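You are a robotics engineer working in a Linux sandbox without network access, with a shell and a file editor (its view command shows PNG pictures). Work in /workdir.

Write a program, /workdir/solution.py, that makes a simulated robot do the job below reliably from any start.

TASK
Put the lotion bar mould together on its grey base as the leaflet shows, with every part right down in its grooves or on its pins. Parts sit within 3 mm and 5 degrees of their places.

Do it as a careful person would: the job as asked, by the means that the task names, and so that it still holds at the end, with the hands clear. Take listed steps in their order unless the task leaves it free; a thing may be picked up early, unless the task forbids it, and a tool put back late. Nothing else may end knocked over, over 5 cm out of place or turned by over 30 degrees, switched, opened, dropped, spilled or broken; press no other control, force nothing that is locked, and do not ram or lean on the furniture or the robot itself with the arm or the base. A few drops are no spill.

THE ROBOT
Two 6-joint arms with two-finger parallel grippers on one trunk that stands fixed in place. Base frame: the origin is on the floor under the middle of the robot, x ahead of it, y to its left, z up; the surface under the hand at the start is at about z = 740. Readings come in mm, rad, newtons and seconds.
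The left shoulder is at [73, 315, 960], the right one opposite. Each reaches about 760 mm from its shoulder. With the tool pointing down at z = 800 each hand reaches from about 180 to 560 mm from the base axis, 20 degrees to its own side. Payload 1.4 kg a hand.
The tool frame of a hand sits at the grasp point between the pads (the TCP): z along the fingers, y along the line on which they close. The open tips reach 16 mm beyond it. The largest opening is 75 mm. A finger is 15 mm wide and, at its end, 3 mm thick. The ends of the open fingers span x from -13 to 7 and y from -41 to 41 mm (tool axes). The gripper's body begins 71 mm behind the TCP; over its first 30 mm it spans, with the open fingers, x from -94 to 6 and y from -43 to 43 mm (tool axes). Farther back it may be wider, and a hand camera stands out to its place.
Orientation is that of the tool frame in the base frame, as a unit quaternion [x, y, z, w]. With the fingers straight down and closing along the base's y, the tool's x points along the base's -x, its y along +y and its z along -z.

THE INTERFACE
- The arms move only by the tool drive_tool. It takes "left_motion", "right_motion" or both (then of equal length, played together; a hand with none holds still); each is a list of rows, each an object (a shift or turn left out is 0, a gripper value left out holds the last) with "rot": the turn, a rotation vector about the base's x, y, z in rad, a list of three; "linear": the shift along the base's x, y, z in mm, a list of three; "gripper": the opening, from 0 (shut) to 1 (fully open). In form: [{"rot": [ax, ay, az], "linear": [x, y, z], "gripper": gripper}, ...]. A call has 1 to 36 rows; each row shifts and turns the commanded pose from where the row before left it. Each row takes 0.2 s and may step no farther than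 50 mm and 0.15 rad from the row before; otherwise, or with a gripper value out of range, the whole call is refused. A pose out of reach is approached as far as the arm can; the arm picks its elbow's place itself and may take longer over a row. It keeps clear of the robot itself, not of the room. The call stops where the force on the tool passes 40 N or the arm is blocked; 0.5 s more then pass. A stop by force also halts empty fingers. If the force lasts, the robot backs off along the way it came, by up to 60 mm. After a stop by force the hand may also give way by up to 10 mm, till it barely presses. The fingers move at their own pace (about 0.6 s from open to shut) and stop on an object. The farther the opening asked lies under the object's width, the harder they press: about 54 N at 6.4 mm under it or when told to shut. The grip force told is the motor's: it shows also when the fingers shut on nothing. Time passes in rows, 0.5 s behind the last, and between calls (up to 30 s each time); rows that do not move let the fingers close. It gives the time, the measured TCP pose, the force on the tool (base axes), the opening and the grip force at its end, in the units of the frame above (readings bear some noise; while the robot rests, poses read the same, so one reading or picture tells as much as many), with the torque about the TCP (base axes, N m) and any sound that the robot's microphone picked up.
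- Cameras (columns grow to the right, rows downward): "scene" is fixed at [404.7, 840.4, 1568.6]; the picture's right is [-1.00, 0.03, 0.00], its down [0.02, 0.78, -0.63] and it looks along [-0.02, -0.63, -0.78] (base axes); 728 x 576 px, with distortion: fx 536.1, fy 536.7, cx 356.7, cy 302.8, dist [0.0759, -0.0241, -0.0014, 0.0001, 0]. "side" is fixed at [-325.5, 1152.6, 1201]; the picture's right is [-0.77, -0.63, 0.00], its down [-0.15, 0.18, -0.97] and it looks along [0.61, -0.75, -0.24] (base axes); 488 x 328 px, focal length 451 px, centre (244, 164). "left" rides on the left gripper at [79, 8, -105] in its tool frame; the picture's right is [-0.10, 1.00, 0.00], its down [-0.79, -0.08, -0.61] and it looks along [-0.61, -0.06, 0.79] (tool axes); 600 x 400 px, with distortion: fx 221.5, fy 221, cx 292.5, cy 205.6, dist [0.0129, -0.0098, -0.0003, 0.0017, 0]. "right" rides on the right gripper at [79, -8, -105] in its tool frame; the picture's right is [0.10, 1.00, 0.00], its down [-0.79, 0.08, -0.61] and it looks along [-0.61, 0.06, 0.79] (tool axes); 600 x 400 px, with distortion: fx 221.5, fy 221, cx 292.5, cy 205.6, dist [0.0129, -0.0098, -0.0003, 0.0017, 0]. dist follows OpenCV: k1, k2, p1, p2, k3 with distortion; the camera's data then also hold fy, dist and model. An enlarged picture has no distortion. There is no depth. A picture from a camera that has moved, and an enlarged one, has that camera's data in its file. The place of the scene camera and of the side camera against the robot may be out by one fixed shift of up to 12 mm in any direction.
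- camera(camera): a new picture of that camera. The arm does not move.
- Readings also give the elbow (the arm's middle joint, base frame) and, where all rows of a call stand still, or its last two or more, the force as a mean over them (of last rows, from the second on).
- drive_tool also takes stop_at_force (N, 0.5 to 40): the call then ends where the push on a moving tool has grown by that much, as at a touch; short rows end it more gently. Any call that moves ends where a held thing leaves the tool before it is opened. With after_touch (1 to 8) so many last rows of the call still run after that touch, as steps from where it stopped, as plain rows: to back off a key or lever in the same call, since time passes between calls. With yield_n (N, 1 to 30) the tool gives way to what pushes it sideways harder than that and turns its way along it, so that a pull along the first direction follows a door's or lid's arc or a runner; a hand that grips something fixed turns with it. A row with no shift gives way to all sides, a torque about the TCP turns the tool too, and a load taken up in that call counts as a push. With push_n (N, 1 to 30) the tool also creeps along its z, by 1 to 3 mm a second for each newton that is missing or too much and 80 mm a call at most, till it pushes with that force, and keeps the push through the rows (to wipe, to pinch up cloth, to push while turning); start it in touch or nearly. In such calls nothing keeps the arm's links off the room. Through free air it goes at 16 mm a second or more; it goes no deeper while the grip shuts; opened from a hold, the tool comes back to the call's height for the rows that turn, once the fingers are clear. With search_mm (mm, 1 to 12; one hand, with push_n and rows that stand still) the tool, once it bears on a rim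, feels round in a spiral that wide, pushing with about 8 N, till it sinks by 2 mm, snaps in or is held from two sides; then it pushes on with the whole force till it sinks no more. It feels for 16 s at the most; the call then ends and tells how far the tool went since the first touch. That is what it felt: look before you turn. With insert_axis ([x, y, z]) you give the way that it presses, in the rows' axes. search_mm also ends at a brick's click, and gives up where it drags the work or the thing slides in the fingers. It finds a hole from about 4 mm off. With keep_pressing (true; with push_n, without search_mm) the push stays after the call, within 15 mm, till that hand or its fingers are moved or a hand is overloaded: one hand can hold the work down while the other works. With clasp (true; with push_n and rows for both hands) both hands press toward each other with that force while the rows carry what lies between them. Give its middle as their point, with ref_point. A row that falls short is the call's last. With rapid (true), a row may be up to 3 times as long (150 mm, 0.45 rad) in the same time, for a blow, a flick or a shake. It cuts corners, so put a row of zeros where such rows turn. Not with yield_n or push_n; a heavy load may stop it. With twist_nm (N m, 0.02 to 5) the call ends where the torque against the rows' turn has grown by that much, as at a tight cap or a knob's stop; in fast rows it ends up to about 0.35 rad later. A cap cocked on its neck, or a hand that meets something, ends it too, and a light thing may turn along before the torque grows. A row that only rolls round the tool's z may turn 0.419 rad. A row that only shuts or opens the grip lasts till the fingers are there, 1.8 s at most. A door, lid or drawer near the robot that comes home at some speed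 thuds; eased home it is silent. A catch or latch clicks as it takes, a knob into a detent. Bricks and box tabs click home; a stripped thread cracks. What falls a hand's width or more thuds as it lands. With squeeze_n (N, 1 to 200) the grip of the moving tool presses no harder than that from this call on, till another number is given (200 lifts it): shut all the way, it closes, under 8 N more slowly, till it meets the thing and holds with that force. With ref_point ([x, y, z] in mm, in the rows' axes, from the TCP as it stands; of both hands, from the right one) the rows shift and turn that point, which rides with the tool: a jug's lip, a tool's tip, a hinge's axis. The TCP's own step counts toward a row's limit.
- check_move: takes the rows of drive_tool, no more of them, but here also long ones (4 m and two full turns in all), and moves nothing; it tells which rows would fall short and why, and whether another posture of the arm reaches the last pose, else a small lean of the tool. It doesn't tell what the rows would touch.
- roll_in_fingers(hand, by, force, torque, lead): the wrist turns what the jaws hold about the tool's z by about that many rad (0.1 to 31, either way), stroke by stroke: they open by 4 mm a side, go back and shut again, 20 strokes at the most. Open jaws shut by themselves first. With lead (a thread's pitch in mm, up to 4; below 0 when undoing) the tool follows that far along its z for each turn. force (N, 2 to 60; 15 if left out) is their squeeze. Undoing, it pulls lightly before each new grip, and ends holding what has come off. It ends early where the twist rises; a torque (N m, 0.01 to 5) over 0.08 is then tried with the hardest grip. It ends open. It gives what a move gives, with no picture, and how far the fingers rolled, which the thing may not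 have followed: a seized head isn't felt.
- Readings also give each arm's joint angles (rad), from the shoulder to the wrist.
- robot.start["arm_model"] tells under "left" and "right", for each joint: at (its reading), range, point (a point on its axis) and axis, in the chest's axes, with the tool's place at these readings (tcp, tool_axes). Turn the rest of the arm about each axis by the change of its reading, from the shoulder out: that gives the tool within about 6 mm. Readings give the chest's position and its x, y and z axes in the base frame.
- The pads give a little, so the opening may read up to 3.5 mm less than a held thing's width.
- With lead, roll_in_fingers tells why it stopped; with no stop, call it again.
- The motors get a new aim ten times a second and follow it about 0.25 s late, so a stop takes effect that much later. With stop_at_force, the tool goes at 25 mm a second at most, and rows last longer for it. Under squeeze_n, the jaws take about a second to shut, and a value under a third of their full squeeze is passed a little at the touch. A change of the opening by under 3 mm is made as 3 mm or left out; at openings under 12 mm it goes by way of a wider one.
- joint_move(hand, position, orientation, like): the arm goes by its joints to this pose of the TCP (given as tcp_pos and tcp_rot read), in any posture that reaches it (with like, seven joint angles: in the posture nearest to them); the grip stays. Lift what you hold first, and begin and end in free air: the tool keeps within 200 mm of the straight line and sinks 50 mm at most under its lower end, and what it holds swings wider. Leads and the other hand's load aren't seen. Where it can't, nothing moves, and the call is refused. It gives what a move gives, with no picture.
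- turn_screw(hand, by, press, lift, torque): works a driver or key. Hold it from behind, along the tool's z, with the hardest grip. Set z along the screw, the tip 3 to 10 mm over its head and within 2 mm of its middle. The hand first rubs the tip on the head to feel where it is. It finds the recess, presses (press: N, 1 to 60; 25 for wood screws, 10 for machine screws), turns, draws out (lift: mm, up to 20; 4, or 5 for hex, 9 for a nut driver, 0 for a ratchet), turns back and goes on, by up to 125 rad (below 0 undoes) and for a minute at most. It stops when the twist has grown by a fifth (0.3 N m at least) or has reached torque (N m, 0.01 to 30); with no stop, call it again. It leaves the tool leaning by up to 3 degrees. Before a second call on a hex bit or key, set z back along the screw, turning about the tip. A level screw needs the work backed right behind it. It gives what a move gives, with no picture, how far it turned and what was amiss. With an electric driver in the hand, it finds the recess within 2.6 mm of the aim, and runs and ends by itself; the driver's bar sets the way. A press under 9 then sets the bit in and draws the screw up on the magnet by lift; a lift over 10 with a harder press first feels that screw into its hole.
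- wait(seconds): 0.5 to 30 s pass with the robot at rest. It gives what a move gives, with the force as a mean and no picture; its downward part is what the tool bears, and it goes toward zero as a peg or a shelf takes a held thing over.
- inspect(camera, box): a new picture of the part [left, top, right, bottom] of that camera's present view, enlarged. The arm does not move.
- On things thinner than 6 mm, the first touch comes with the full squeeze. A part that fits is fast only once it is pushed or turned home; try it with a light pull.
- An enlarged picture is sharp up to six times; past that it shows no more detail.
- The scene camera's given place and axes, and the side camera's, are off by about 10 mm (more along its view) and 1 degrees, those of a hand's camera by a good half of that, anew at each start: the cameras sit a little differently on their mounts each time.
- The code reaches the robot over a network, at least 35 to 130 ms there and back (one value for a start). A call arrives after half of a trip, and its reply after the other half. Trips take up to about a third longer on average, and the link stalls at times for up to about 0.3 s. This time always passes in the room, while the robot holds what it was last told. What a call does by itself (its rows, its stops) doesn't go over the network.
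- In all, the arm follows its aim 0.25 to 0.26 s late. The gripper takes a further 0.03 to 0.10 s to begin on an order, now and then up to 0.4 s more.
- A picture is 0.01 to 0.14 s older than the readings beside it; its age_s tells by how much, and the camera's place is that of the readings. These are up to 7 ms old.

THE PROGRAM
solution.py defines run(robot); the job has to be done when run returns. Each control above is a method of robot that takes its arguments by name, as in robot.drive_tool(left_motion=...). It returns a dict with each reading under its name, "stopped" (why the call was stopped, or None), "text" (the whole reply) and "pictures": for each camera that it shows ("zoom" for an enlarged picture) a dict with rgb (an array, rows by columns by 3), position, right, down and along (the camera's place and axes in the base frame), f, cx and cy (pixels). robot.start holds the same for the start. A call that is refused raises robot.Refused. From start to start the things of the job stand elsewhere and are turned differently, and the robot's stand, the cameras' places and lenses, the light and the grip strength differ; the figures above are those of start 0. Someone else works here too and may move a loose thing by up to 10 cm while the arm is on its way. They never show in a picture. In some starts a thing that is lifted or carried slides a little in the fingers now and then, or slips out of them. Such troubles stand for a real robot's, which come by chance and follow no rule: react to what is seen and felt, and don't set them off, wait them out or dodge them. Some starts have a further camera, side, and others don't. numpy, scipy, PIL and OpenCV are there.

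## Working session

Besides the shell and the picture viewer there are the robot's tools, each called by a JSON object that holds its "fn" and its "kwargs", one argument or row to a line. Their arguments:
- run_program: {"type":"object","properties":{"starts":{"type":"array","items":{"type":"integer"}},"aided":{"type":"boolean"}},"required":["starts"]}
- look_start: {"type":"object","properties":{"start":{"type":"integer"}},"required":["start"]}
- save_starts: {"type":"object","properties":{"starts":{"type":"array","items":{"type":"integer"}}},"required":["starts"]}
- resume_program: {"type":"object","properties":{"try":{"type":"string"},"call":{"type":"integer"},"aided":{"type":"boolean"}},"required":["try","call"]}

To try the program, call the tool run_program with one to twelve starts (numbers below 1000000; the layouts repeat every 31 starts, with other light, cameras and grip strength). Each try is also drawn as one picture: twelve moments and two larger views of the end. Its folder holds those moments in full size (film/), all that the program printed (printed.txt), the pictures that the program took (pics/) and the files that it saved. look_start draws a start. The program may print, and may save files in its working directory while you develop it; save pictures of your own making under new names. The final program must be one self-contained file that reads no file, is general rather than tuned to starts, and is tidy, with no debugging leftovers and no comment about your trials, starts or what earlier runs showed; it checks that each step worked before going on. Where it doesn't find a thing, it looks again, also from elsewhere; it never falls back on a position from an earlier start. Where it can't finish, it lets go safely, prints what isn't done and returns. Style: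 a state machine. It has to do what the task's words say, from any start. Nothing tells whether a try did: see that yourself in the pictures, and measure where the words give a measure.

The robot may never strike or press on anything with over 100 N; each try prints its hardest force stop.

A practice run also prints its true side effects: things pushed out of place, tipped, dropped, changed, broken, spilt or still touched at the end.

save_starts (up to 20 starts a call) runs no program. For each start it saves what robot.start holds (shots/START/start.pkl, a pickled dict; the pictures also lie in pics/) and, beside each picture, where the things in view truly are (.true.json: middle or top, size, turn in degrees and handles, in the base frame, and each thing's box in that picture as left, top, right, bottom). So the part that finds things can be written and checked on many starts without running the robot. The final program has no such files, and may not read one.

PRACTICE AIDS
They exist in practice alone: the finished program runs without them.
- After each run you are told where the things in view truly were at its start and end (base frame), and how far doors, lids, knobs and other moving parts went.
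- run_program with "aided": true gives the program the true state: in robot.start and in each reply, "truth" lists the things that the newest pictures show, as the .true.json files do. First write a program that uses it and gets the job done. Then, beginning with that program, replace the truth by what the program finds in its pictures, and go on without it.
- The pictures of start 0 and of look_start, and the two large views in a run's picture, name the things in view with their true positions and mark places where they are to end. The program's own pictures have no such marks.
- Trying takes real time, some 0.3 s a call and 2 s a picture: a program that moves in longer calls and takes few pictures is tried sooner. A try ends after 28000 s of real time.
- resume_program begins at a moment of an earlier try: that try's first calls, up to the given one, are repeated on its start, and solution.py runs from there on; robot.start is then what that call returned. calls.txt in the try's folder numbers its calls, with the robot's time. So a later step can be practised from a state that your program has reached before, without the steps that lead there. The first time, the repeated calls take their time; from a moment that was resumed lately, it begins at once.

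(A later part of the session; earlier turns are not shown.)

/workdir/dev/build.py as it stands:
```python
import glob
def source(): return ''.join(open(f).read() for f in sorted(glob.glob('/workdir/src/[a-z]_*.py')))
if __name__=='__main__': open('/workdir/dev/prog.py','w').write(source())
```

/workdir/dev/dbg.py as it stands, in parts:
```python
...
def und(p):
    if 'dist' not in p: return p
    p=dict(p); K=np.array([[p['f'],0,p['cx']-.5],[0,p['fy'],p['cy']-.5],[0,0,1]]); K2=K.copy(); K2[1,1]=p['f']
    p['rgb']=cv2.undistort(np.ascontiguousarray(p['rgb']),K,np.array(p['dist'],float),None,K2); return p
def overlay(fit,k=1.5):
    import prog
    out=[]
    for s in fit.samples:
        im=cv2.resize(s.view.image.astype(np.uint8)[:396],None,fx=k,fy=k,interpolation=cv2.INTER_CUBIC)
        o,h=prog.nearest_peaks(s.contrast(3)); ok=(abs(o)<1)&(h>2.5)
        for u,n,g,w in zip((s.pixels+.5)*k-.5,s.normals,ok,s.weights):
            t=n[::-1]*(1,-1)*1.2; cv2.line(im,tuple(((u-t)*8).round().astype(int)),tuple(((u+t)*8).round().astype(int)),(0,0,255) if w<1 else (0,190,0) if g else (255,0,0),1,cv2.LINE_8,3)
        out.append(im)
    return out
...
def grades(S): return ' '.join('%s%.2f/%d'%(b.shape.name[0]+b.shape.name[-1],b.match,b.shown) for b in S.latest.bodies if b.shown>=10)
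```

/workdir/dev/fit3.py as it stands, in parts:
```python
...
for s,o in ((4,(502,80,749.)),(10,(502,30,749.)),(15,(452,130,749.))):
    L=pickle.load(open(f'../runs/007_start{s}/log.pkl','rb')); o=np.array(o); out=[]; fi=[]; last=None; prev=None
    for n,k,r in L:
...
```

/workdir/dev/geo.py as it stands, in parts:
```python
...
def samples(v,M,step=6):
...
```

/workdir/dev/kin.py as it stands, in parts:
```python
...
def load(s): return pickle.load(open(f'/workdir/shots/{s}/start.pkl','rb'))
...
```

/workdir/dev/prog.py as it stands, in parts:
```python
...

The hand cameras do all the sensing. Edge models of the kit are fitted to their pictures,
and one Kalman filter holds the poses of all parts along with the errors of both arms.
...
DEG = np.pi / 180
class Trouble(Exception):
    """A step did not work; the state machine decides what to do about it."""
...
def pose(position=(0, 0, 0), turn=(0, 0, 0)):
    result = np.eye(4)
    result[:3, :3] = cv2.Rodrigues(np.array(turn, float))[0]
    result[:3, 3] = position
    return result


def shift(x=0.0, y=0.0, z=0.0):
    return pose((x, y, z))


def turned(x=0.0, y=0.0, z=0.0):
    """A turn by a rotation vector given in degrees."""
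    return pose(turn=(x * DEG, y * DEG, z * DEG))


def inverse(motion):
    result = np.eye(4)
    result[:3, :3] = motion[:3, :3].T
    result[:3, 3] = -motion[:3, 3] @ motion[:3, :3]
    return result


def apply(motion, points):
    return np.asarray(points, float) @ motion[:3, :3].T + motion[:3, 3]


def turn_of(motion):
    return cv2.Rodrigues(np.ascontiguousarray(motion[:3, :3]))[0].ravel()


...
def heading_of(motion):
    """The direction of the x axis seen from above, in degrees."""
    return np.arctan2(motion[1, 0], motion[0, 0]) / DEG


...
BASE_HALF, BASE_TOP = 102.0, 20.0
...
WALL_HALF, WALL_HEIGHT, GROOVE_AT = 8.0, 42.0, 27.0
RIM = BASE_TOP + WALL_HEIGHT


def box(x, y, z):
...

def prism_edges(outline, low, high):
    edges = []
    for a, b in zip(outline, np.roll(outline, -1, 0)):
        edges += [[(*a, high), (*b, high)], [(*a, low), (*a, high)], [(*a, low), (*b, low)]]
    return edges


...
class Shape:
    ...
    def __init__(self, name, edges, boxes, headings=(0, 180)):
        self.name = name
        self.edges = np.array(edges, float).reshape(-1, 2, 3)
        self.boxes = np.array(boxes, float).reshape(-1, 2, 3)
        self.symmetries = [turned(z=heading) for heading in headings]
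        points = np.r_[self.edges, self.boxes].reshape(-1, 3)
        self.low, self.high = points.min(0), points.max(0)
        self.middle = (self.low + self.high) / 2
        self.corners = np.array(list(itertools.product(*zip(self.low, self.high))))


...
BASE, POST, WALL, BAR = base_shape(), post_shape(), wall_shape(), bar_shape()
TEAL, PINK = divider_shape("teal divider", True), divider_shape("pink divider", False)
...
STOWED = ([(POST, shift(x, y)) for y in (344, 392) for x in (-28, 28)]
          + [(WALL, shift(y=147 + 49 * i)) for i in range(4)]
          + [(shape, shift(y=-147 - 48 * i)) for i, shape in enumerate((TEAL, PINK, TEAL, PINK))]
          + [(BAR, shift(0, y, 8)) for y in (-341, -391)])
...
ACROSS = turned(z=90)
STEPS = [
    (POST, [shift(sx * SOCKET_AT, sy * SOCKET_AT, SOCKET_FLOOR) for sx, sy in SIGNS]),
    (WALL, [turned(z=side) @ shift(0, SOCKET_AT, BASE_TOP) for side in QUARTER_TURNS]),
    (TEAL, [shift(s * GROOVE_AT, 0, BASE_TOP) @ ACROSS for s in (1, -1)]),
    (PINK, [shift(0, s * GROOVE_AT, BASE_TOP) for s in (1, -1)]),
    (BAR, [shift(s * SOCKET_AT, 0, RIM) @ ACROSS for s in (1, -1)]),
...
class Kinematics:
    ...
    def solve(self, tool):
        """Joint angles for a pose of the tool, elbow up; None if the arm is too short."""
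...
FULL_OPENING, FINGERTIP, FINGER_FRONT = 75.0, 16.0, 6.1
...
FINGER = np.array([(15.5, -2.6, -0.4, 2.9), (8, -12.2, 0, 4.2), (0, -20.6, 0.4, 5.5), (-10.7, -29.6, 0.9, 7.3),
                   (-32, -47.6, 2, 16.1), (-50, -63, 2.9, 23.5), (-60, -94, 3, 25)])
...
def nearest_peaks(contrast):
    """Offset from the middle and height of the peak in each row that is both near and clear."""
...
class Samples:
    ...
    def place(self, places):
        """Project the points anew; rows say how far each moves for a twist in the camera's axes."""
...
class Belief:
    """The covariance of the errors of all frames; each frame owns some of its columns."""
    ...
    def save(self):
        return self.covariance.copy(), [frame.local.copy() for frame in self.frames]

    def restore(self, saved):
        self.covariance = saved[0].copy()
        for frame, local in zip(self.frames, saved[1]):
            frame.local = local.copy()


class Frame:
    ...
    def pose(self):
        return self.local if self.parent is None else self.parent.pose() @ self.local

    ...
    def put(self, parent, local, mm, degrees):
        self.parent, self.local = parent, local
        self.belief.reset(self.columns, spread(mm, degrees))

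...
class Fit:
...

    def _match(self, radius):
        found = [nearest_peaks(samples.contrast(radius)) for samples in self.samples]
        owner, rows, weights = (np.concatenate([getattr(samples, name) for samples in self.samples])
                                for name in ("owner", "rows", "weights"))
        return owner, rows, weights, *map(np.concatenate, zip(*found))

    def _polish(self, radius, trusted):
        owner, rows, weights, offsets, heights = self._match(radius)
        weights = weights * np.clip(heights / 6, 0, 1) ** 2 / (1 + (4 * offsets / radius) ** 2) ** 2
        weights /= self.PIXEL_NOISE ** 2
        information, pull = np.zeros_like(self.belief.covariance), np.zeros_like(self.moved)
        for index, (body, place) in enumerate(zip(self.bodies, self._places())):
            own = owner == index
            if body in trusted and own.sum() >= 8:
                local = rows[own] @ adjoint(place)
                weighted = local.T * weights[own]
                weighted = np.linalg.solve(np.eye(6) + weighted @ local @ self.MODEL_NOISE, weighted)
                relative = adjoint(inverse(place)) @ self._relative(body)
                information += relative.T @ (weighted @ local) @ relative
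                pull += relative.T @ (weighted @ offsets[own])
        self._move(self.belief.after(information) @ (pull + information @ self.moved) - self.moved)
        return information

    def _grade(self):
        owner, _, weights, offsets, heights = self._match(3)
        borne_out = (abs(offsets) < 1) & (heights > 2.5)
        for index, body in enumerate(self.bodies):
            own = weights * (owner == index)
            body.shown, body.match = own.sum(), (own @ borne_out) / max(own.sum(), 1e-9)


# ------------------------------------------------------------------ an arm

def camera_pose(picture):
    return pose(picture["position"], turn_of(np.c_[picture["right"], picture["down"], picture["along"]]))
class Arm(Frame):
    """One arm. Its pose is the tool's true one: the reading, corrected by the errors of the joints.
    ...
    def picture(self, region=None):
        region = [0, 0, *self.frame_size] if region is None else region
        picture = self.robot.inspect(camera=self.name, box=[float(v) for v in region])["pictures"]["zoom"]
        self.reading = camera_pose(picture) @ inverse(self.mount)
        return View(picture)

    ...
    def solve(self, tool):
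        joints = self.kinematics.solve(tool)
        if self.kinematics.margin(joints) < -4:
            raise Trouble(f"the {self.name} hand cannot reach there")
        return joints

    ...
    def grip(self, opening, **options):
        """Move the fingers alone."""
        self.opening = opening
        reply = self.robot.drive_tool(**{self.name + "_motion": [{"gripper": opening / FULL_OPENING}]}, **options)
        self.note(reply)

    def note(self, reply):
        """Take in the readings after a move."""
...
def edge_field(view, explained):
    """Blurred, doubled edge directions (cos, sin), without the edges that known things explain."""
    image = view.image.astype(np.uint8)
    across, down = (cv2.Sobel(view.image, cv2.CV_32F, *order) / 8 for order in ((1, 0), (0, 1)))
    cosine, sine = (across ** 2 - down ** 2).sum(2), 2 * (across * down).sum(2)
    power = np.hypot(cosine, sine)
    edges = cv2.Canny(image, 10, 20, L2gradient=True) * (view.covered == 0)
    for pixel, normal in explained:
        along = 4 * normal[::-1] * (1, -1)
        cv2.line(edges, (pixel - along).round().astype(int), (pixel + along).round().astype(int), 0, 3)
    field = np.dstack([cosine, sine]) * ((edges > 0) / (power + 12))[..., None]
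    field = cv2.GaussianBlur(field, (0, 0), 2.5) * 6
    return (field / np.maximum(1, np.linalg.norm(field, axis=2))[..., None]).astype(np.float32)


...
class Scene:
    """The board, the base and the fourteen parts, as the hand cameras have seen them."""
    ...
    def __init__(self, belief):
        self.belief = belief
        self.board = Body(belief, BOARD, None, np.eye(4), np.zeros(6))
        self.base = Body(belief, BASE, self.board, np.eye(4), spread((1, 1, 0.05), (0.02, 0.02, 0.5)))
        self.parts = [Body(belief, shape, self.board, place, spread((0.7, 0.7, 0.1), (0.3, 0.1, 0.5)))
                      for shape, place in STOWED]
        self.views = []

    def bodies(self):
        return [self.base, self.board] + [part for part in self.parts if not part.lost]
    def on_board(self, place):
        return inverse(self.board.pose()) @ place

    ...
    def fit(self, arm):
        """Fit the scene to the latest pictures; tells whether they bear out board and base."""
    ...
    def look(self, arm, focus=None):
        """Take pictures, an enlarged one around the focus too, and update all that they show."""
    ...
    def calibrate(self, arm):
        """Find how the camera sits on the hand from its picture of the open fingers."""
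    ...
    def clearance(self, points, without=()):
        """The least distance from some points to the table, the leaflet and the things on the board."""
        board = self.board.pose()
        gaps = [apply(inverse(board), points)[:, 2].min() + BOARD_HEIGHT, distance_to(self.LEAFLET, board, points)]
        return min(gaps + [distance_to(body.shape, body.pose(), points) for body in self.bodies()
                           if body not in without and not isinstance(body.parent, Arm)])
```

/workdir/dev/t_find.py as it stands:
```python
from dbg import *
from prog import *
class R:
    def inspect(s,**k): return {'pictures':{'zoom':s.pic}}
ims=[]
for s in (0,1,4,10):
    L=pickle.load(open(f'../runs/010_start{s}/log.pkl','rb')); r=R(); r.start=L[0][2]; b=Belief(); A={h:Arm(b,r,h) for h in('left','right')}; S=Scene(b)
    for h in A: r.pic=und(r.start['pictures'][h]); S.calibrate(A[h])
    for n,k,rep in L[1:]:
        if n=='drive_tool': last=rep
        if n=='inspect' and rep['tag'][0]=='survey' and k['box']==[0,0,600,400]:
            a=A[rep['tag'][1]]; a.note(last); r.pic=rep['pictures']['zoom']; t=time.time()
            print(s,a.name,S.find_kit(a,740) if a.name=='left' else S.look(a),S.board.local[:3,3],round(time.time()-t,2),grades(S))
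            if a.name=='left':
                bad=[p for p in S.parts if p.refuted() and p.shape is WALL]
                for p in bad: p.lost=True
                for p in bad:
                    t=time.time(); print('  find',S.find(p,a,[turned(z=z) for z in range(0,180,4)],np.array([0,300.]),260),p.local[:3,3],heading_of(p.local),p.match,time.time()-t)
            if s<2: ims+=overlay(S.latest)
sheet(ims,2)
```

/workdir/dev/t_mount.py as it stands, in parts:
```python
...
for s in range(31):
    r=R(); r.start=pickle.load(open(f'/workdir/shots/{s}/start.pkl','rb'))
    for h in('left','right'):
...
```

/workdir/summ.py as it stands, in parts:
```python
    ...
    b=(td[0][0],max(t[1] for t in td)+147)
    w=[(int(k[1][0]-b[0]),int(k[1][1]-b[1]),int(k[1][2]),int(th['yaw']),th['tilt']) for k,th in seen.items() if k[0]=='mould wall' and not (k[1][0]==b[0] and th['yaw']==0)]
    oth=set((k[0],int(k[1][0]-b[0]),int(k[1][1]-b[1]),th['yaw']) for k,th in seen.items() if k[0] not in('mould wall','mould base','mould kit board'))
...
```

View /workdir/pics/m0.png

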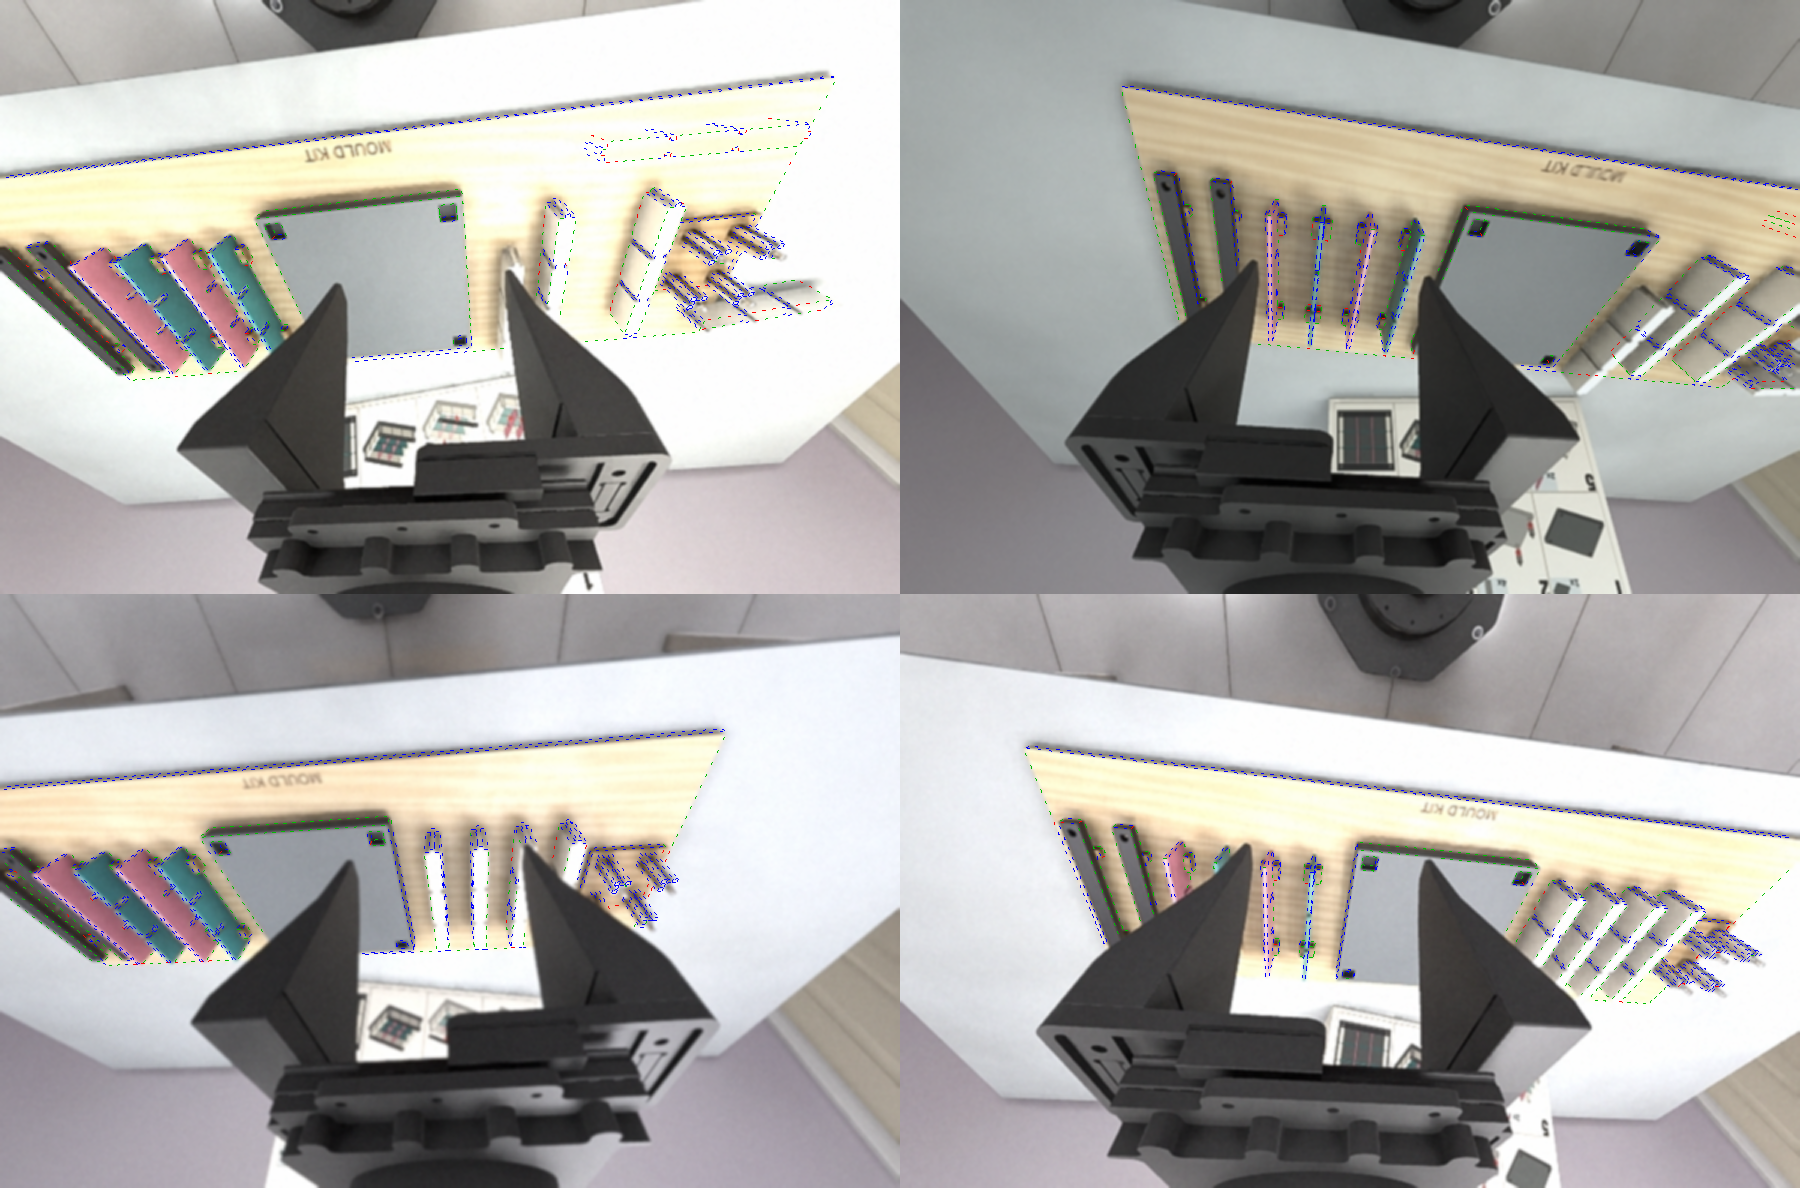

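```bash
cd /workdir/src; python3 - <<'E'
s=open('d_filter.py').read()
a=s.index("    def _match(self, radius):"); b=s.index("    def _polish")
s=s[:a]+'''    def _match(self, radius):
        """For all points: owner, row, weight, offset of the nearest edge, and how that stands out."""
        owner, rows, weights = (np.concatenate([getattr(samples, name) for samples in self.samples])
                                for name in ("owner", "rows", "weights"))
        contrast = np.concatenate([samples.contrast(8) for samples in self.samples])
        offsets, heights = nearest_peaks(contrast[:, 8 - radius:9 + radius])
        return owner, rows, weights, offsets, heights / np.minimum(1.5 + 2.5 * np.median(contrast, 1), 11)

'''+s[b:]
s=s.replace("""offsets, heights = self._match(radius)
        weights = weights * np.clip(heights / 6, 0, 1) ** 2""","""offsets, clearness = self._match(radius)
        weights = weights * np.clip(clearness / 1.5, 0, 1) ** 2""")
s=s.replace("""offsets, heights = self._match(3)
        borne_out = (abs(offsets) < 1) & (heights > 2.5)""","""offsets, clearness = self._match(3)
        borne_out = (abs(offsets) < 1.2) & (clearness > 1)""")
open('d_filter.py','w').write(s)
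s=open('f_scene.py').read()
s=s.replace("""    field = np.dstack([cosine, sine]) * ((edges > 0) / (power + 12))[..., None]
""","""    grain = cv2.medianBlur(np.sqrt(power).clip(0, 4).__mul__(60).astype(np.uint8), 13) / 60
    clearness = np.clip(np.sqrt(power) / (1.5 + 2.5 * grain) - 0.6, 0, 1)
    field = np.dstack([cosine, sine]) * ((edges > 0) * clearness / (power + 1e-3))[..., None]
""").replace("np.sqrt(power).clip(0, 4).__mul__(60)","(60 * np.sqrt(power).clip(0, 4))")
open('f_scene.py','w').write(s)
E
cd ../dev; python3 build.py; python3 - <<'E'
s=open('dbg.py').read()
s=s.replace("o,h=prog.nearest_peaks(s.contrast(3)); ok=(abs(o)<1)&(h>2.5)","c=s.contrast(8); o,h=prog.nearest_peaks(c[:,5:12]); ok=(abs(o)<1.2)&(h>np.minimum(1.5+2.5*np.median(c,1),11))")
open('dbg.py','w').write(s)
E
python3 t_find.py; cat > t_seq.py <<'E'
from dbg import *
from prog import *
import sys
class R:
    def inspect(s,**k): return {'pictures':{'zoom':s.pic}}
rng=np.random.default_rng(0); T={};F={}
for s,o in ((4,(502,80)),(10,(502,30)),(15,(452,130))):
    L=pickle.load(open(f'../runs/007_start{s}/log.pkl','rb')); r=R(); r.start=L[0][2]; b=Belief(); A={h:Arm(b,r,h) for h in('left','right')}; S=Scene(b)
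    for h in A: r.pic=und(r.start['pictures'][h]); S.calibrate(A[h])
    S.board.put(None,shift(o[0]+4,o[1]-5,749),(10,10,4),(.1,.1,2.5)); E={'big':[],'small':[]}; tt=[]
    for n,k,rep in L[1:]:
        if n=='drive_tool': last=rep
        if n=='camera':
            a=A[k['camera']]; a.note(last); r.pic=und(rep['pictures'][a.name]); a.picture(); p0=S.on_board(a.pose()); t=time.time()
            try: S.look(a)
            except Trouble: print(s,'fail',grades(S)); continue
            tt.append(time.time()-t); E[rep['tag'][0]].append(S.on_board(a.pose())[:3,3]-p0[:3,3])
            if rep['tag'][0]=='big':
                for x in S.latest.bodies:
                    if x.shown>=15: T.setdefault(x.shape.name,[]).append(x.match)
                c=[x for x in S.parts if x.shown>=15]
                if c:
                    x=c[rng.integers(len(c))]; sv=b.save(); an=rng.uniform(0,6.28); x.put(S.board,shift(20*np.cos(an),20*np.sin(an))@x.local@turned(z=rng.normal(0,20)),2.5,2.5); S.fit(a)
                    if x.shown>=15: F.setdefault(x.shape.name,[]).append(x.match)
                    b.restore(sv)
    print(s,S.board.local[:3,3],heading_of(S.board.local),'t',np.mean(tt),'big',np.std(E['big'][4:24]+E['big'][28:],0),'small',np.std(E['small'],0))
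    for a in A.values(): print('   ',a.local[:6]/DEG,a.camera.local[:3,3]-a.mount[:3,3])
    print('   parts off',np.array([p.local[:3,3]-q[:3,3] for p,(_,q) in zip(S.parts,STOWED)]).T.round(1).tolist())
for k in T: print(k,len(T[k]),np.percentile(T[k],[0,5,25,50]),'false',len(F.get(k,[])),np.percentile(F.get(k,[0]),[50,90,100]))
E
python3 t_seq.py
```

```text
0 left True [449.19  78.51 747.7 ] 0.8 be0.99/95 bd0.70/112 wl0.28/21 wl0.78/31 wl0.15/46 wl0.62/50 tr0.86/16 pr0.97/15 tr0.93/10 pr0.72/11 lr0.93/25 lr0.77/53
  find False [  0.   146.38  -0.  ] 0.297819733700511 0.17692307692307693 2.1676950454711914
  find False [ -0. 245.   0.] -7.132722762831091e-08 0.1293103448275862 2.174736738204956
0 right None [451.47  81.63 748.34] 0.13 be0.89/91 bd0.70/136 wl0.74/49 wl0.71/44 tr0.85/12 pr0.63/10 lr0.96/14 lr0.95/21
1 left True [507.8  -21.94 753.16] 0.69 be0.98/77 bd0.66/92 wl0.88/19 wl0.87/19 wl0.71/17 tr0.99/14 lr0.73/22 lr0.97/41
1 right None [502.79 -28.15 750.52] 0.13 be0.98/66 bd0.75/92 wl0.86/25 wl0.98/25 wl0.91/30 wl0.84/31 lr0.96/24 lr0.93/28
4 left True [506.3   79.67 750.77] 0.75 be0.99/92 bd0.76/102 wl0.81/21 wl0.75/15 wl0.54/17 wl0.83/28 pr0.97/11 pr0.85/11 lr0.82/23 lr0.85/54
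4 right None [505.63  77.65 749.78] 0.17 be0.91/78 bd0.68/123 wl0.83/42 wl0.96/30 wl0.97/30 wl0.98/33 tr0.86/10 lr0.91/11
10 left True [500.66  28.29 748.03] 0.79 be0.96/65 bd0.73/78 wl0.97/40 wl0.71/12 wl0.54/16 tr0.90/11 lr0.79/25 lr0.92/50
10 right None [502.64  29.72 747.56] 0.16 be0.83/77 bd0.60/109 wl0.77/37 wl0.94/31 wl0.96/30 wl0.96/35 lr0.89/11 lr0.94/21
4 [504.97  76.55 743.07] -0.5273118930241314 t 0.09399241817240812 big [0.84 1.62 0.86] small [0.15 0.51 0.11]
    [ 1.09  0.36 -0.09 -1.17  1.62  0.59] [-7.64  1.05  2.73]
    [-0.4   0.59  0.34 -0.18  0.25  0.41] [-3.63 -0.16 -4.55]
   parts off [[-0.0, 0.4, 0.2, 0.2, -0.2, 0.5, 0.3, 0.2, -0.3, -0.2, -0.2, -0.2, -0.1, -0.0], [1.3, 1.5, 1.6, 1.4, 0.5, 0.9, 1.4, 1.6, -0.1, -0.2, -0.2, -0.4, -0.6, -0.8], [-0.0, -0.5, -0.5, -0.3, 0.4, 0.3, 0.2, 0.2, 0.5, 0.1, 0.3, 0.1, 0.0, -0.2]]
10 [500.29  32.58 744.56] 0.36587879342136354 t 0.09790438048693599 big [0.84 1.91 0.93] small [0.15 0.44 0.13]
    [-0.46  0.65  0.09  0.55  0.07  0.25] [  0.48   5.57 -10.42]
    [ 0.28  0.11  0.25 -0.03  0.39  1.56] [-7.63 -6.99  1.26]
   parts off [[-0.0, 0.3, 0.2, 0.2, -0.1, 0.2, 0.3, 0.3, -0.3, -0.3, -0.3, -0.3, -0.2, -0.1], [0.9, 1.2, 1.1, 0.8, 0.5, 0.7, 1.0, 1.1, 0.0, -0.0, -0.4, -0.6, -0.8, -1.3], [0.0, -0.1, -0.4, -0.2, 0.3, 0.2, 0.1, -0.1, 0.6, 0.2, 0.1, 0.1, -0.5, -0.6]]
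15 [444.23 132.43 746.32] 0.25165846760282384 t 0.09767765901526626 big [1.19 1.8  1.22] small [0.23 0.49 0.13]
    [-0.48  0.26  0.18  1.78 -0.23 -0.53] [-6.26 -6.54  8.61]
    [ 0.75  0.95 -0.81  1.81  1.55 -0.41] [ 9.01 -2.53 -6.44]
   parts off [[-0.1, 0.3, -0.1, 0.1, -0.1, 0.5, 0.2, -0.2, -0.2, -0.3, -0.2, -0.2, -0.2, -0.2], [1.1, 1.3, 1.2, 1.2, 0.6, 0.9, 1.3, 0.8, 0.1, -0.1, -0.3, -0.4, -0.6, -0.9], [0.1, -0.5, -0.0, -0.2, 0.1, 0.0, -0.0, 0.2, 0.4, 0.1, 0.2, 0.1, -0.0, 0.0]]
base 141 [0.61 0.7  0.86 0.92] false 0 [0. 0. 0.]
board 144 [0.4  0.54 0.68 0.75] false 0 [0. 0. 0.]
teal divider 162 [0.69 0.73 0.86 0.93] false 29 [0.15 0.58 0.9 ]
pink divider 138 [0.57 0.67 0.78 0.85] false 18 [0.18 0.65 0.83]
lock bar 105 [0.39 0.65 0.84 0.94] false 17 [0.23 0.72 0.92]
corner post 51 [0.52 0.58 0.68 0.76] false 2 [0.29 0.35 0.36]
wall 291 [0.48 0.68 0.75 0.85] false 61 [0.15 0.62 0.95]
```

```bash
cd /workdir/src; python3 - <<'E'
s=open('d_filter.py').read()
a=s.index("    def _grade(self):")
s=s[:a]+'''    def _grade(self):
        """Long edges also match a part that has slid along itself, so the others are judged apart."""
        owner, _, weights, offsets, clearness = self._match(3)
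        borne_out = (abs(offsets) < 1.2) & (clearness > 1)
        crosswise = np.concatenate([samples.tangents[:, 0] for samples in self.samples]) == 0
        for index, body in enumerate(self.bodies):
            own = weights * (owner == index)
            across = np.sqrt(own) * crosswise
            body.shown = own.sum()
            body.match = min((own @ borne_out) / max(own.sum(), 1e-9), (across @ borne_out + 2) / (across.sum() + 2) + 0.1)
'''
open('d_filter.py','w').write(s)
s=open('a_geometry.py').read()
s=s.replace('''def prism_edges(outline, low, high):
    edges = []
''','''def prism_edges(outline, low, high):
    edges = []
''')
s=s.replace('''        self.low, self.high = points.min(0), points.max(0)
''','''        self.low, self.high = points.min(0), points.max(0)
        self.edges[..., 2] -= BEVEL * (self.edges[..., 2] > 9)
''')
s=s.replace('''RIM = BASE_TOP + WALL_HEIGHT
''','''RIM = BASE_TOP + WALL_HEIGHT
BEVEL = 0.0  # upper edges show this much lower than they are
''')
s=s.replace("        self.edges[..., 2] -= BEVEL * (self.edges[..., 2] > 9)\n","").replace("BEVEL = 0.0  # upper edges show this much lower than they are\n","")
open('a_geometry.py','w').write(s)
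s=open('f_scene.py').read()
s=s.replace('''        self.views = []

''','''        self.views, self.latest = [], None

''')
open('f_scene.py','w').write(s)
E
cat > g_plan.py <<'E'


# ------------------------------------------------------------------ planning a transfer

CARRY_HEIGHT = 92.0
# For each shape: the height of the fingertips on the part, and where along it they may take hold.
GRIP_HEIGHT = {POST: 33.0, WALL: 22.0, TEAL: 25.0, PINK: 27.0, BAR: 1.8}
GRIP_SPOTS = {POST: (-2.0,), WALL: (-14, -40, -58, 2), TEAL: (-14, -40, -58, 2), PINK: (-12, -5, -60),
              BAR: (-14, -40, 2)}
LEANS = (12, 18, 24, 29, 5, -3, -12)

Transfer = namedtuple("Transfer", "cost arm part relabel grasp opening goal")


def tool_at_tip(tip, lean):
    """The tool with its fingertips at a frame, leaning by so many degrees to point along its x."""
    return tip @ turned(y=180 - lean) @ shift(-1.8, 0, -FINGERTIP)


def tip_of(tool):
    return apply(tool, (1.8, 0, FINGERTIP))


def thickness(shape):
    return 2 * shape.high[1]


def gripper_points(arm, width):
    """Points all over the fingers, the gripper's underside and the camera."""
    points = [arm.camera.local[:3, 3] + 15 * np.array(list(itertools.product((-1, 0, 1), repeat=3))),
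              np.array(list(itertools.product(range(-94, 9, 10), range(-50, 51, 10), (-54,))))]
    for z in np.arange(FINGERTIP, -55, -4):
        back, inner, outer = (np.interp(-z, -FINGER[:, 0], column) for column in FINGER.T[1:])
        xs = np.linspace(back, FINGER_FRONT, int((FINGER_FRONT - back) / 4) + 2)
        points.append([(x, side * (width / 2 + y), z) for x in xs for y in (inner, outer) for side in (-1, 1)])
    return np.concatenate(points)


def strain(arm, tools):
    """A cost that grows as the poses come near the limits of the arm."""
    margin = min(arm.kinematics.margin(arm.kinematics.solve(tool)) for tool in tools)
    return np.inf if margin < 1 else max(0.0, 20 - margin) ** 2 / 12


class Planner:
    """Chooses hand, part and grasp so that both ends of a transfer are in reach and clear."""

    def __init__(self, scene, arms):
        self.scene, self.arms = scene, arms
        self.known, self.clouds = {}, {}

    def _end(self, arm, part, place, grasp, opening):
        """The cost of holding a part at a place, and the turn of the part's axes that goes with it."""
        key = arm, place.tobytes(), grasp.tobytes(), opening
        if key not in self.known:
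            if (arm, opening) not in self.clouds:
                self.clouds[arm, opening] = gripper_points(arm, opening)
            lift = shift(z=CARRY_HEIGHT - self.scene.on_board(place)[2, 3])
            self.known[key] = np.inf, None
            for relabel in part.shape.symmetries:
                tool = place @ relabel @ grasp
                cost = strain(arm, (tool, lift @ tool))
                if cost < self.known[key][0]:
                    points = apply(tool, self.clouds[arm, opening])
                    gap = self.scene.clearance(np.r_[points, points + (0, 0, 12)], [part])
                    cost += np.inf if gap < 1.5 else max(0.0, 6 - gap) ** 2
                    self.known[key] = min(self.known[key], (cost, relabel), key=lambda entry: entry[0])
        return self.known[key]

    def direct(self, part, start, goal):
        """The best way to bring a part from start to goal (poses in the world) with one grasp."""
        shape, best = part.shape, Transfer(np.inf, *[None] * 6)
        for arm, spot, lean, play in itertools.product(self.arms, GRIP_SPOTS[shape], LEANS, (14, 8)):
            grasp = tool_at_tip(shift(spot, 0, GRIP_HEIGHT[shape]), lean)
            cost = 0.1 * abs(spot - GRIP_SPOTS[shape][0]) + 0.012 * (lean - LEANS[0]) ** 2 + 0.5 * (14 - play)
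            if cost < best.cost:
                put, goal_turn = self._end(arm, part, goal, grasp, thickness(shape) + 8)
                if cost + put < best.cost:
                    take, relabel = self._end(arm, part, start, grasp, thickness(shape) + play)
                    if cost + put + take < best.cost:
                        best = Transfer(cost + put + take, arm, part, relabel, grasp, thickness(shape) + play,
                                        inverse(self.scene.base.pose()) @ goal @ goal_turn)
        return best

    def rests(self, part):
        """Free places on the base, or across the mould, where a part can wait for another grasp."""
        shape, base = part.shape, self.scene.base.pose()
        if shape is BAR:
            places = [shift(x, 0, RIM) @ ACROSS for x in (-48, 0, 48)]
        elif shape in (POST, WALL):
            places = [shift(x, y, BASE_TOP) @ turned(z=heading) for x in (-40, 10) for y in (-45, 0, 45)
                      for heading in ((0, 45) if shape is POST else (0, 45, 90, 135))]
        else:
            return []
        samples = np.array(list(itertools.product(np.linspace(shape.low[0], shape.high[0], 30),
                                                  (shape.low[1], shape.high[1]), (9.0, shape.high[2]))))
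        return [base @ place for place in places if self.scene.clearance(apply(base @ place, samples), [part]) > 8]

    def towards(self, parts, seat):
        """The next transfer that gets one of the parts to a seat, and the cost of all the way there."""
        goal = self.scene.base.pose() @ seat
        best = min((self.direct(part, part.pose(), goal) for part in parts), key=lambda plan: plan.cost)
        total, detour = best.cost, 22
        for rest in self.rests(parts[0]) if total > detour else []:
            onward = self.direct(parts[0], rest, goal).cost + detour
            for part in parts if onward < total else []:
                first = self.direct(part, part.pose(), rest)
                if first.cost + onward < total:
                    best, total = first, first.cost + onward
        return best, total

    def choose(self, parts, seats):
        """The next transfer; the hardest seat goes first, while there is most choice and room."""
        self.known, self.clouds = {}, {}
        plans = [self.towards(parts, seat) for seat in seats]
        plans = [plan for plan in plans if plan[1] < np.inf]
        if not plans:
            raise Trouble(f"no grasp brings a {parts[0].shape.name} to its seat")
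        return max(plans, key=lambda plan: plan[1])[0]
E
cd ../dev; python3 build.py; cat > t_plan.py <<'E'
from dbg import *
from prog import *
import json,sys
class R: pass
for s in ([int(a) for a in sys.argv[1:]] or range(31)):
    r=R(); r.start=pickle.load(open(f'/workdir/shots/{s}/start.pkl','rb')); b=Belief(); A=[Arm(b,r,h) for h in('left','right')]; S=Scene(b); seen={}
    for c in ['scene','left','right','side']:
        for th in json.load(open(f'../shots/{s}/pics/000_{c}.true.json'))['things']: seen[(th['name'],tuple(th.get('centre',th.get('top',[]))))]=th
    td=[k[1] for k in seen if k[0]=='teal divider']; bx,by=td[0][0],max(t[1] for t in td)+147
    S.board.local=shift(bx,by,749)
    for p,th in zip([p for p in S.parts if p.shape is WALL],[t for k,t in seen.items() if k[0]=='mould wall']): p.local=shift(th['centre'][0]-bx,th['centre'][1]-by,th['centre'][2]-770)@turned(z=th['yaw'])
    S.base.local=shift(max(-125,390-bx)); P=Planner(S,A); out=[]; t=time.time()
    try:
      for shape,seats in STEPS:
        parts=[p for p in S.parts if p.shape is shape]; seats=list(seats); out.append('|')
        while seats:
            T=P.choose(parts,seats); g=inverse(turned(y=180))@T.grasp; T.part.put(S.base,T.goal,1,1)
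            k=[i for i,x in enumerate(seats) if abs(x[:3,3]-T.goal[:3,3]).max()<1]
            out.append('%s%s%d/%d%s=%d'%('' if k else '*',T.arm.name[0].upper(),round(tip_of(T.grasp)[0]),round(-turn_of(g)[1]/DEG),'n' if T.opening-thickness(shape)<10 else '',T.cost))
            if k: seats.pop(k[0]); parts.remove(T.part)
            if len(out)>35: raise Trouble('loop')
    except Trouble as e: out.append(str(e))
    print(s,int(bx),int(by),' '.join(out),'t%.0f'%(time.time()-t),flush=True)
E
python3 t_plan.py $(seq 0 2 30) > /tmp/a.txt & python3 t_plan.py $(seq 1 2 30) > /tmp/b.txt; wait; cat /tmp/a.txt /tmp/b.txt | sort -n -k2 -k3
```

```text
0 452 80 | L-2/29=3 L-2/12=0 L-2/12=0 L-2/12=0 | L-14/18=0 L-14/12=0 L-14/12=0 L-40/29=17 | R-14/24=3 R-14/18=0 | R-5/29=6 R-5/18=1 | R-40/29=12 R-14/12=1 t2
12 452 130 | L-2/18=1 L-2/12=0 L-2/12=0 L-2/18=0 | L-14/12=0 L-14/12=0 L-14/12=0 L-14/12=0 | L-14/24=1 R-14/24=2 | L-60/24=6 R-5/29=5 | *R-14/29=3 L-14/12=1 R-14/18=2 t2
14 452 130 | L-2/18=1 L-2/12=0 L-2/12=0 L-2/18=0 | L-14/12=0 L-14/12=0 L-14/12=0 L-14/29=5 | L-14/24=1 R-14/24=2 | L-60/24=6 R-5/29=5 | *R-14/29=3 L-14/12=1 R-14/18=2 t2
15 452 130 | L-2/18=1 L-2/12=0 L-2/12=0 L-2/18=0 | L-14/12=0 L-14/12=0 L-14/12=0 L-14/12=0 | L-14/24=1 R-14/24=2 | L-60/24=6 R-5/29=5 | *R-14/29=3 L-14/12=1 R-14/18=2 t2
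24 452 130 | L-2/18=1 L-2/12=0 L-2/12=0 L-2/18=0 | L-14/12=0 L-14/12=0 L-14/12=0 no grasp brings a wall to its seat t1
7 452 130 | L-2/18=1 L-2/12=0 L-2/12=0 L-2/18=0 | L-14/12=0 L-14/12=0 L-14/12=0 L-14/12=0 | L-14/24=1 R-14/24=2 | L-60/24=6 R-5/29=5 | *R-14/29=3 L-14/12=1 R-14/18=2 t2
13 502 -170 | *L-2/24=1 R-2/18=0 *L-2/24=1 R-2/12=0 *L-2/24=1 R-2/12=0 *L-2/24=1 R-2/12=0 | R-14/12=0 R-14/18=0 R-40/29=8 *L-40/29=6 R-14/12=0 | R-14/12=0 R-14/12=0 | R-12/12=0 R-12/12=0 | R-14/18=2 R-14/18=3 t4
27 502 -70 | *L-2/12=0 L-2/24=1 *L-2/12=0 R-2/12=0 *L-2/18=0 R-2/12=0 *L-2/18=0 R-2/12=0 | R-14/24=2 L-58/29=10 L-14/12=0 L-14/12=0 | R-14/12=0 R-14/12=0 | R-12/12=0 R-12/12=0 | R-14/12=2 R-14/12=1 t2
29 502 -70 | *L-2/12=0 L-2/24=1 *L-2/12=0 R-2/12=0 *L-2/18=0 R-2/12=0 *L-2/18=0 R-2/12=0 | R-58/29=12 L-58/29=10 L-14/12=0 L-14/12=0 | R-14/12=0 R-14/12=0 | R-12/12=0 R-12/12=0 | R-14/12=2 R-14/12=1 t2
1 502 -20 | *L-2/12=0 L-2/18=0 *L-2/12=0 R-2/12=0 L-2/18=0 L-2/18=0 | L-14/29=5 L-14/29=4 L-14/12=0 L-14/12=0 | R-14/12=0 R-14/12=0 | R-12/12=0 R-12/12=0 | R-14/24=3 R-14/12=1 t2
10 502 30 | L-2/29=12 L-2/12=0 L-2/18=0 L-2/18=0 | L-14/24=2 L-14/18=0 L-14/12=0 L-14/12=0 | R-14/18=0 R-14/12=0 | R-5/18=1 R-12/12=0 | R-14/29=6 R-14/12=1 t1
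11 502 30 | L-2/29=12 L-2/12=0 L-2/18=0 L-2/18=0 | L-14/24=2 L-14/18=0 L-14/12=0 L-14/12=0 | R-14/18=0 R-14/12=0 | R-5/18=1 R-12/12=0 | R-14/29=6 R-14/12=1 t1
16 502 30 | L-2/29=12 L-2/12=0 L-2/18=0 L-2/18=0 | L-14/24=2 L-14/18=0 L-14/12=0 L-14/12=0 | R-14/18=0 R-14/12=0 | R-5/18=1 R-12/12=0 | R-14/29=6 R-14/12=1 t1
17 502 30 | L-2/29=12 L-2/12=0 L-2/18=0 L-2/18=0 | L-14/24=2 L-14/18=0 L-14/12=0 L-14/12=0 | R-14/18=0 R-14/12=0 | R-5/18=1 R-12/12=0 | R-14/29=6 R-14/12=1 t1
21 502 30 | L-2/29=12 L-2/12=0 L-2/18=0 L-2/18=0 | L-14/24=2 L-14/18=0 L-14/12=0 L-14/12=0 | R-14/18=0 R-14/12=0 | R-5/18=1 R-12/12=0 | R-14/29=6 R-14/12=1 t1
6 502 30 | L-2/29=12 L-2/12=0 L-2/18=0 L-2/18=0 | L-14/24=2 L-14/18=0 L-14/18=0 L-14/24=2 | R-14/18=0 R-14/12=0 | R-5/18=1 R-12/12=0 | R-14/29=6 R-14/12=1 t1
30 502 80 | L-2/29=3 L-2/12=0 L-2/18=0 L-2/24=1 | L-14/18=0 L-14/12=0 L-14/12=0 L-14/18=0 | R-14/29=3 R-14/18=0 | R-5/29=6 R-5/18=1 | R-40/29=12 R-14/12=1 t1
4 502 80 | L-2/29=3 L-2/12=0 L-2/18=0 L-2/24=1 | L-14/18=0 L-14/12=0 L-14/12=0 L-14/12=0 | R-14/24=3 R-14/18=0 | R-5/29=6 R-5/18=1 | R-40/29=12 R-14/12=1 t1
20 502 130 | L-2/18=1 L-2/18=0 L-2/24=1 L-2/24=2 | L-14/12=0 L-14/12=0 L-14/12=0 L-14/12=0 | L-14/29=4 R-14/24=2 | L-60/29=10 R-5/29=5 | *R-14/29=3 L-14/12=1 R-14/18=2 t2
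19 552 -70 | *L-2/18=0 L-2/29=4 *L-2/18=0 R-2/18=0 L-2/29=4 L-2/24=2 | *L-14/18=0 R-14/29=5 *L-14/18=0 L-14/18=0 *L-14/24=1 R-14/12=0 *L-14/29=3 R-14/12=0 | R-14/18=0 R-14/18=0 | R-5/18=1 R-5/18=1 | R-14/24=6 R-14/18=3 t7
26 552 -70 | *L-2/18=0 L-2/29=4 *L-2/18=0 R-2/18=0 L-2/29=4 L-2/24=2 | *L-14/18=0 R-14/29=5 *L-14/18=0 L-14/18=0 *L-14/24=1 R-14/12=0 *L-14/29=3 R-14/12=0 | R-14/18=0 R-14/18=0 | R-5/18=1 R-5/18=1 | R-14/24=6 R-14/18=3 t7
5 552 -70 | *L-2/18=0 L-2/29=4 *L-2/18=0 R-2/18=0 L-2/29=4 L-2/24=2 | R-14/29=6 *L-14/24=1 R-40/12=2 *L-14/18n=3 L-14/12=0 *L-14/29=3 R-14/12=0 | R-14/18=0 R-14/18=0 | R-5/18=1 R-5/18=1 | R-14/24=6 R-14/18=3 t5
18 552 -20 | *L-2/18=0 L-2/24=1 *L-2/18=0 R-2/18=1 L-2/24=2 L-2/24=2 | L-58/29=14 L-40/29=8 L-14/24=1 L-14/24=1 | R-14/18=0 R-14/18=1 | R-5/18=1 R-5/18=1 | R-40/29=10 R-14/18=2 t3
2 552 -20 | *L-2/18=0 L-2/24=1 *L-2/18=0 R-2/18=1 L-2/24=2 L-2/24=2 | L-58/29=15 L-40/29=8 L-14/18=0 L-14/18=0 | R-14/18=0 R-14/18=1 | R-5/18=1 R-5/18=1 | R-40/29=10 R-14/18=2 t3
22 552 -20 | *L-2/18=0 L-2/24=1 *L-2/18=0 R-2/18=1 L-2/24=2 L-2/24=2 | L-58/29=15 L-40/29=8 L-14/18=1 L-40/29=6 | R-14/18=0 R-14/18=1 | R-5/18=1 R-5/18=1 | R-40/29=10 R-14/18=2 t3
23 552 -20 | *L-2/18=0 L-2/24=1 *L-2/18=0 R-2/18=1 L-2/24=2 L-2/24=2 | L-58/29=15 L-40/29=8 L-14/18=0 L-14/24=1 | R-14/18=0 R-14/18=1 | R-5/18=1 R-5/18=1 | R-40/29=10 R-14/18=2 t3
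28 552 -20 | *L-2/18=0 L-2/24=1 *L-2/18=0 R-2/18=1 L-2/24=2 L-2/24=2 | L-58/29=15 L-40/29=8 L-14/18=0 L-14/24=1 | R-14/18=0 R-14/18=1 | R-5/18=1 R-5/18=1 | R-40/29=10 R-14/18=2 t3
8 552 -20 | *L-2/18=0 L-2/24=1 *L-2/18=0 R-2/18=1 L-2/24=2 L-2/24=2 | L-58/29=15 L-40/29=8 L-14/24=1 L-58/29=26 | R-14/18=0 R-14/18=1 | R-5/18=1 R-5/18=1 | R-40/29=10 R-14/18=2 t4
9 552 -20 | *L-2/18=0 L-2/24=1 *L-2/18=0 R-2/18=1 L-2/24=2 L-2/24=2 | L-58/29=15 L-40/29=8 L-14/18=0 L-14/24=1 | R-14/18=0 R-14/18=1 | R-5/18=1 R-5/18=1 | R-40/29=10 R-14/18=2 t3
25 552 80 | L-2/29=8 L-2/18=1 L-2/29=3 L-2/29=4 | L-14/29=4 L-14/18=0 L-14/18=0 L-14/18=1 | R-40/29=7 R-14/24=1 | R-60/29=9 R-5/24=3 | *R-14/24=3 L-14/24=5 R-14/18=2 t2
3 552 80 | L-2/29=8 L-2/18=1 L-2/29=3 L-2/29=4 | L-14/29=4 L-14/18=0 L-14/12=0 L-14/29=7 | R-40/29=7 R-14/24=1 | R-60/29=9 R-5/24=3 | *R-14/24=3 L-14/24=5 R-14/18=2 t3
```

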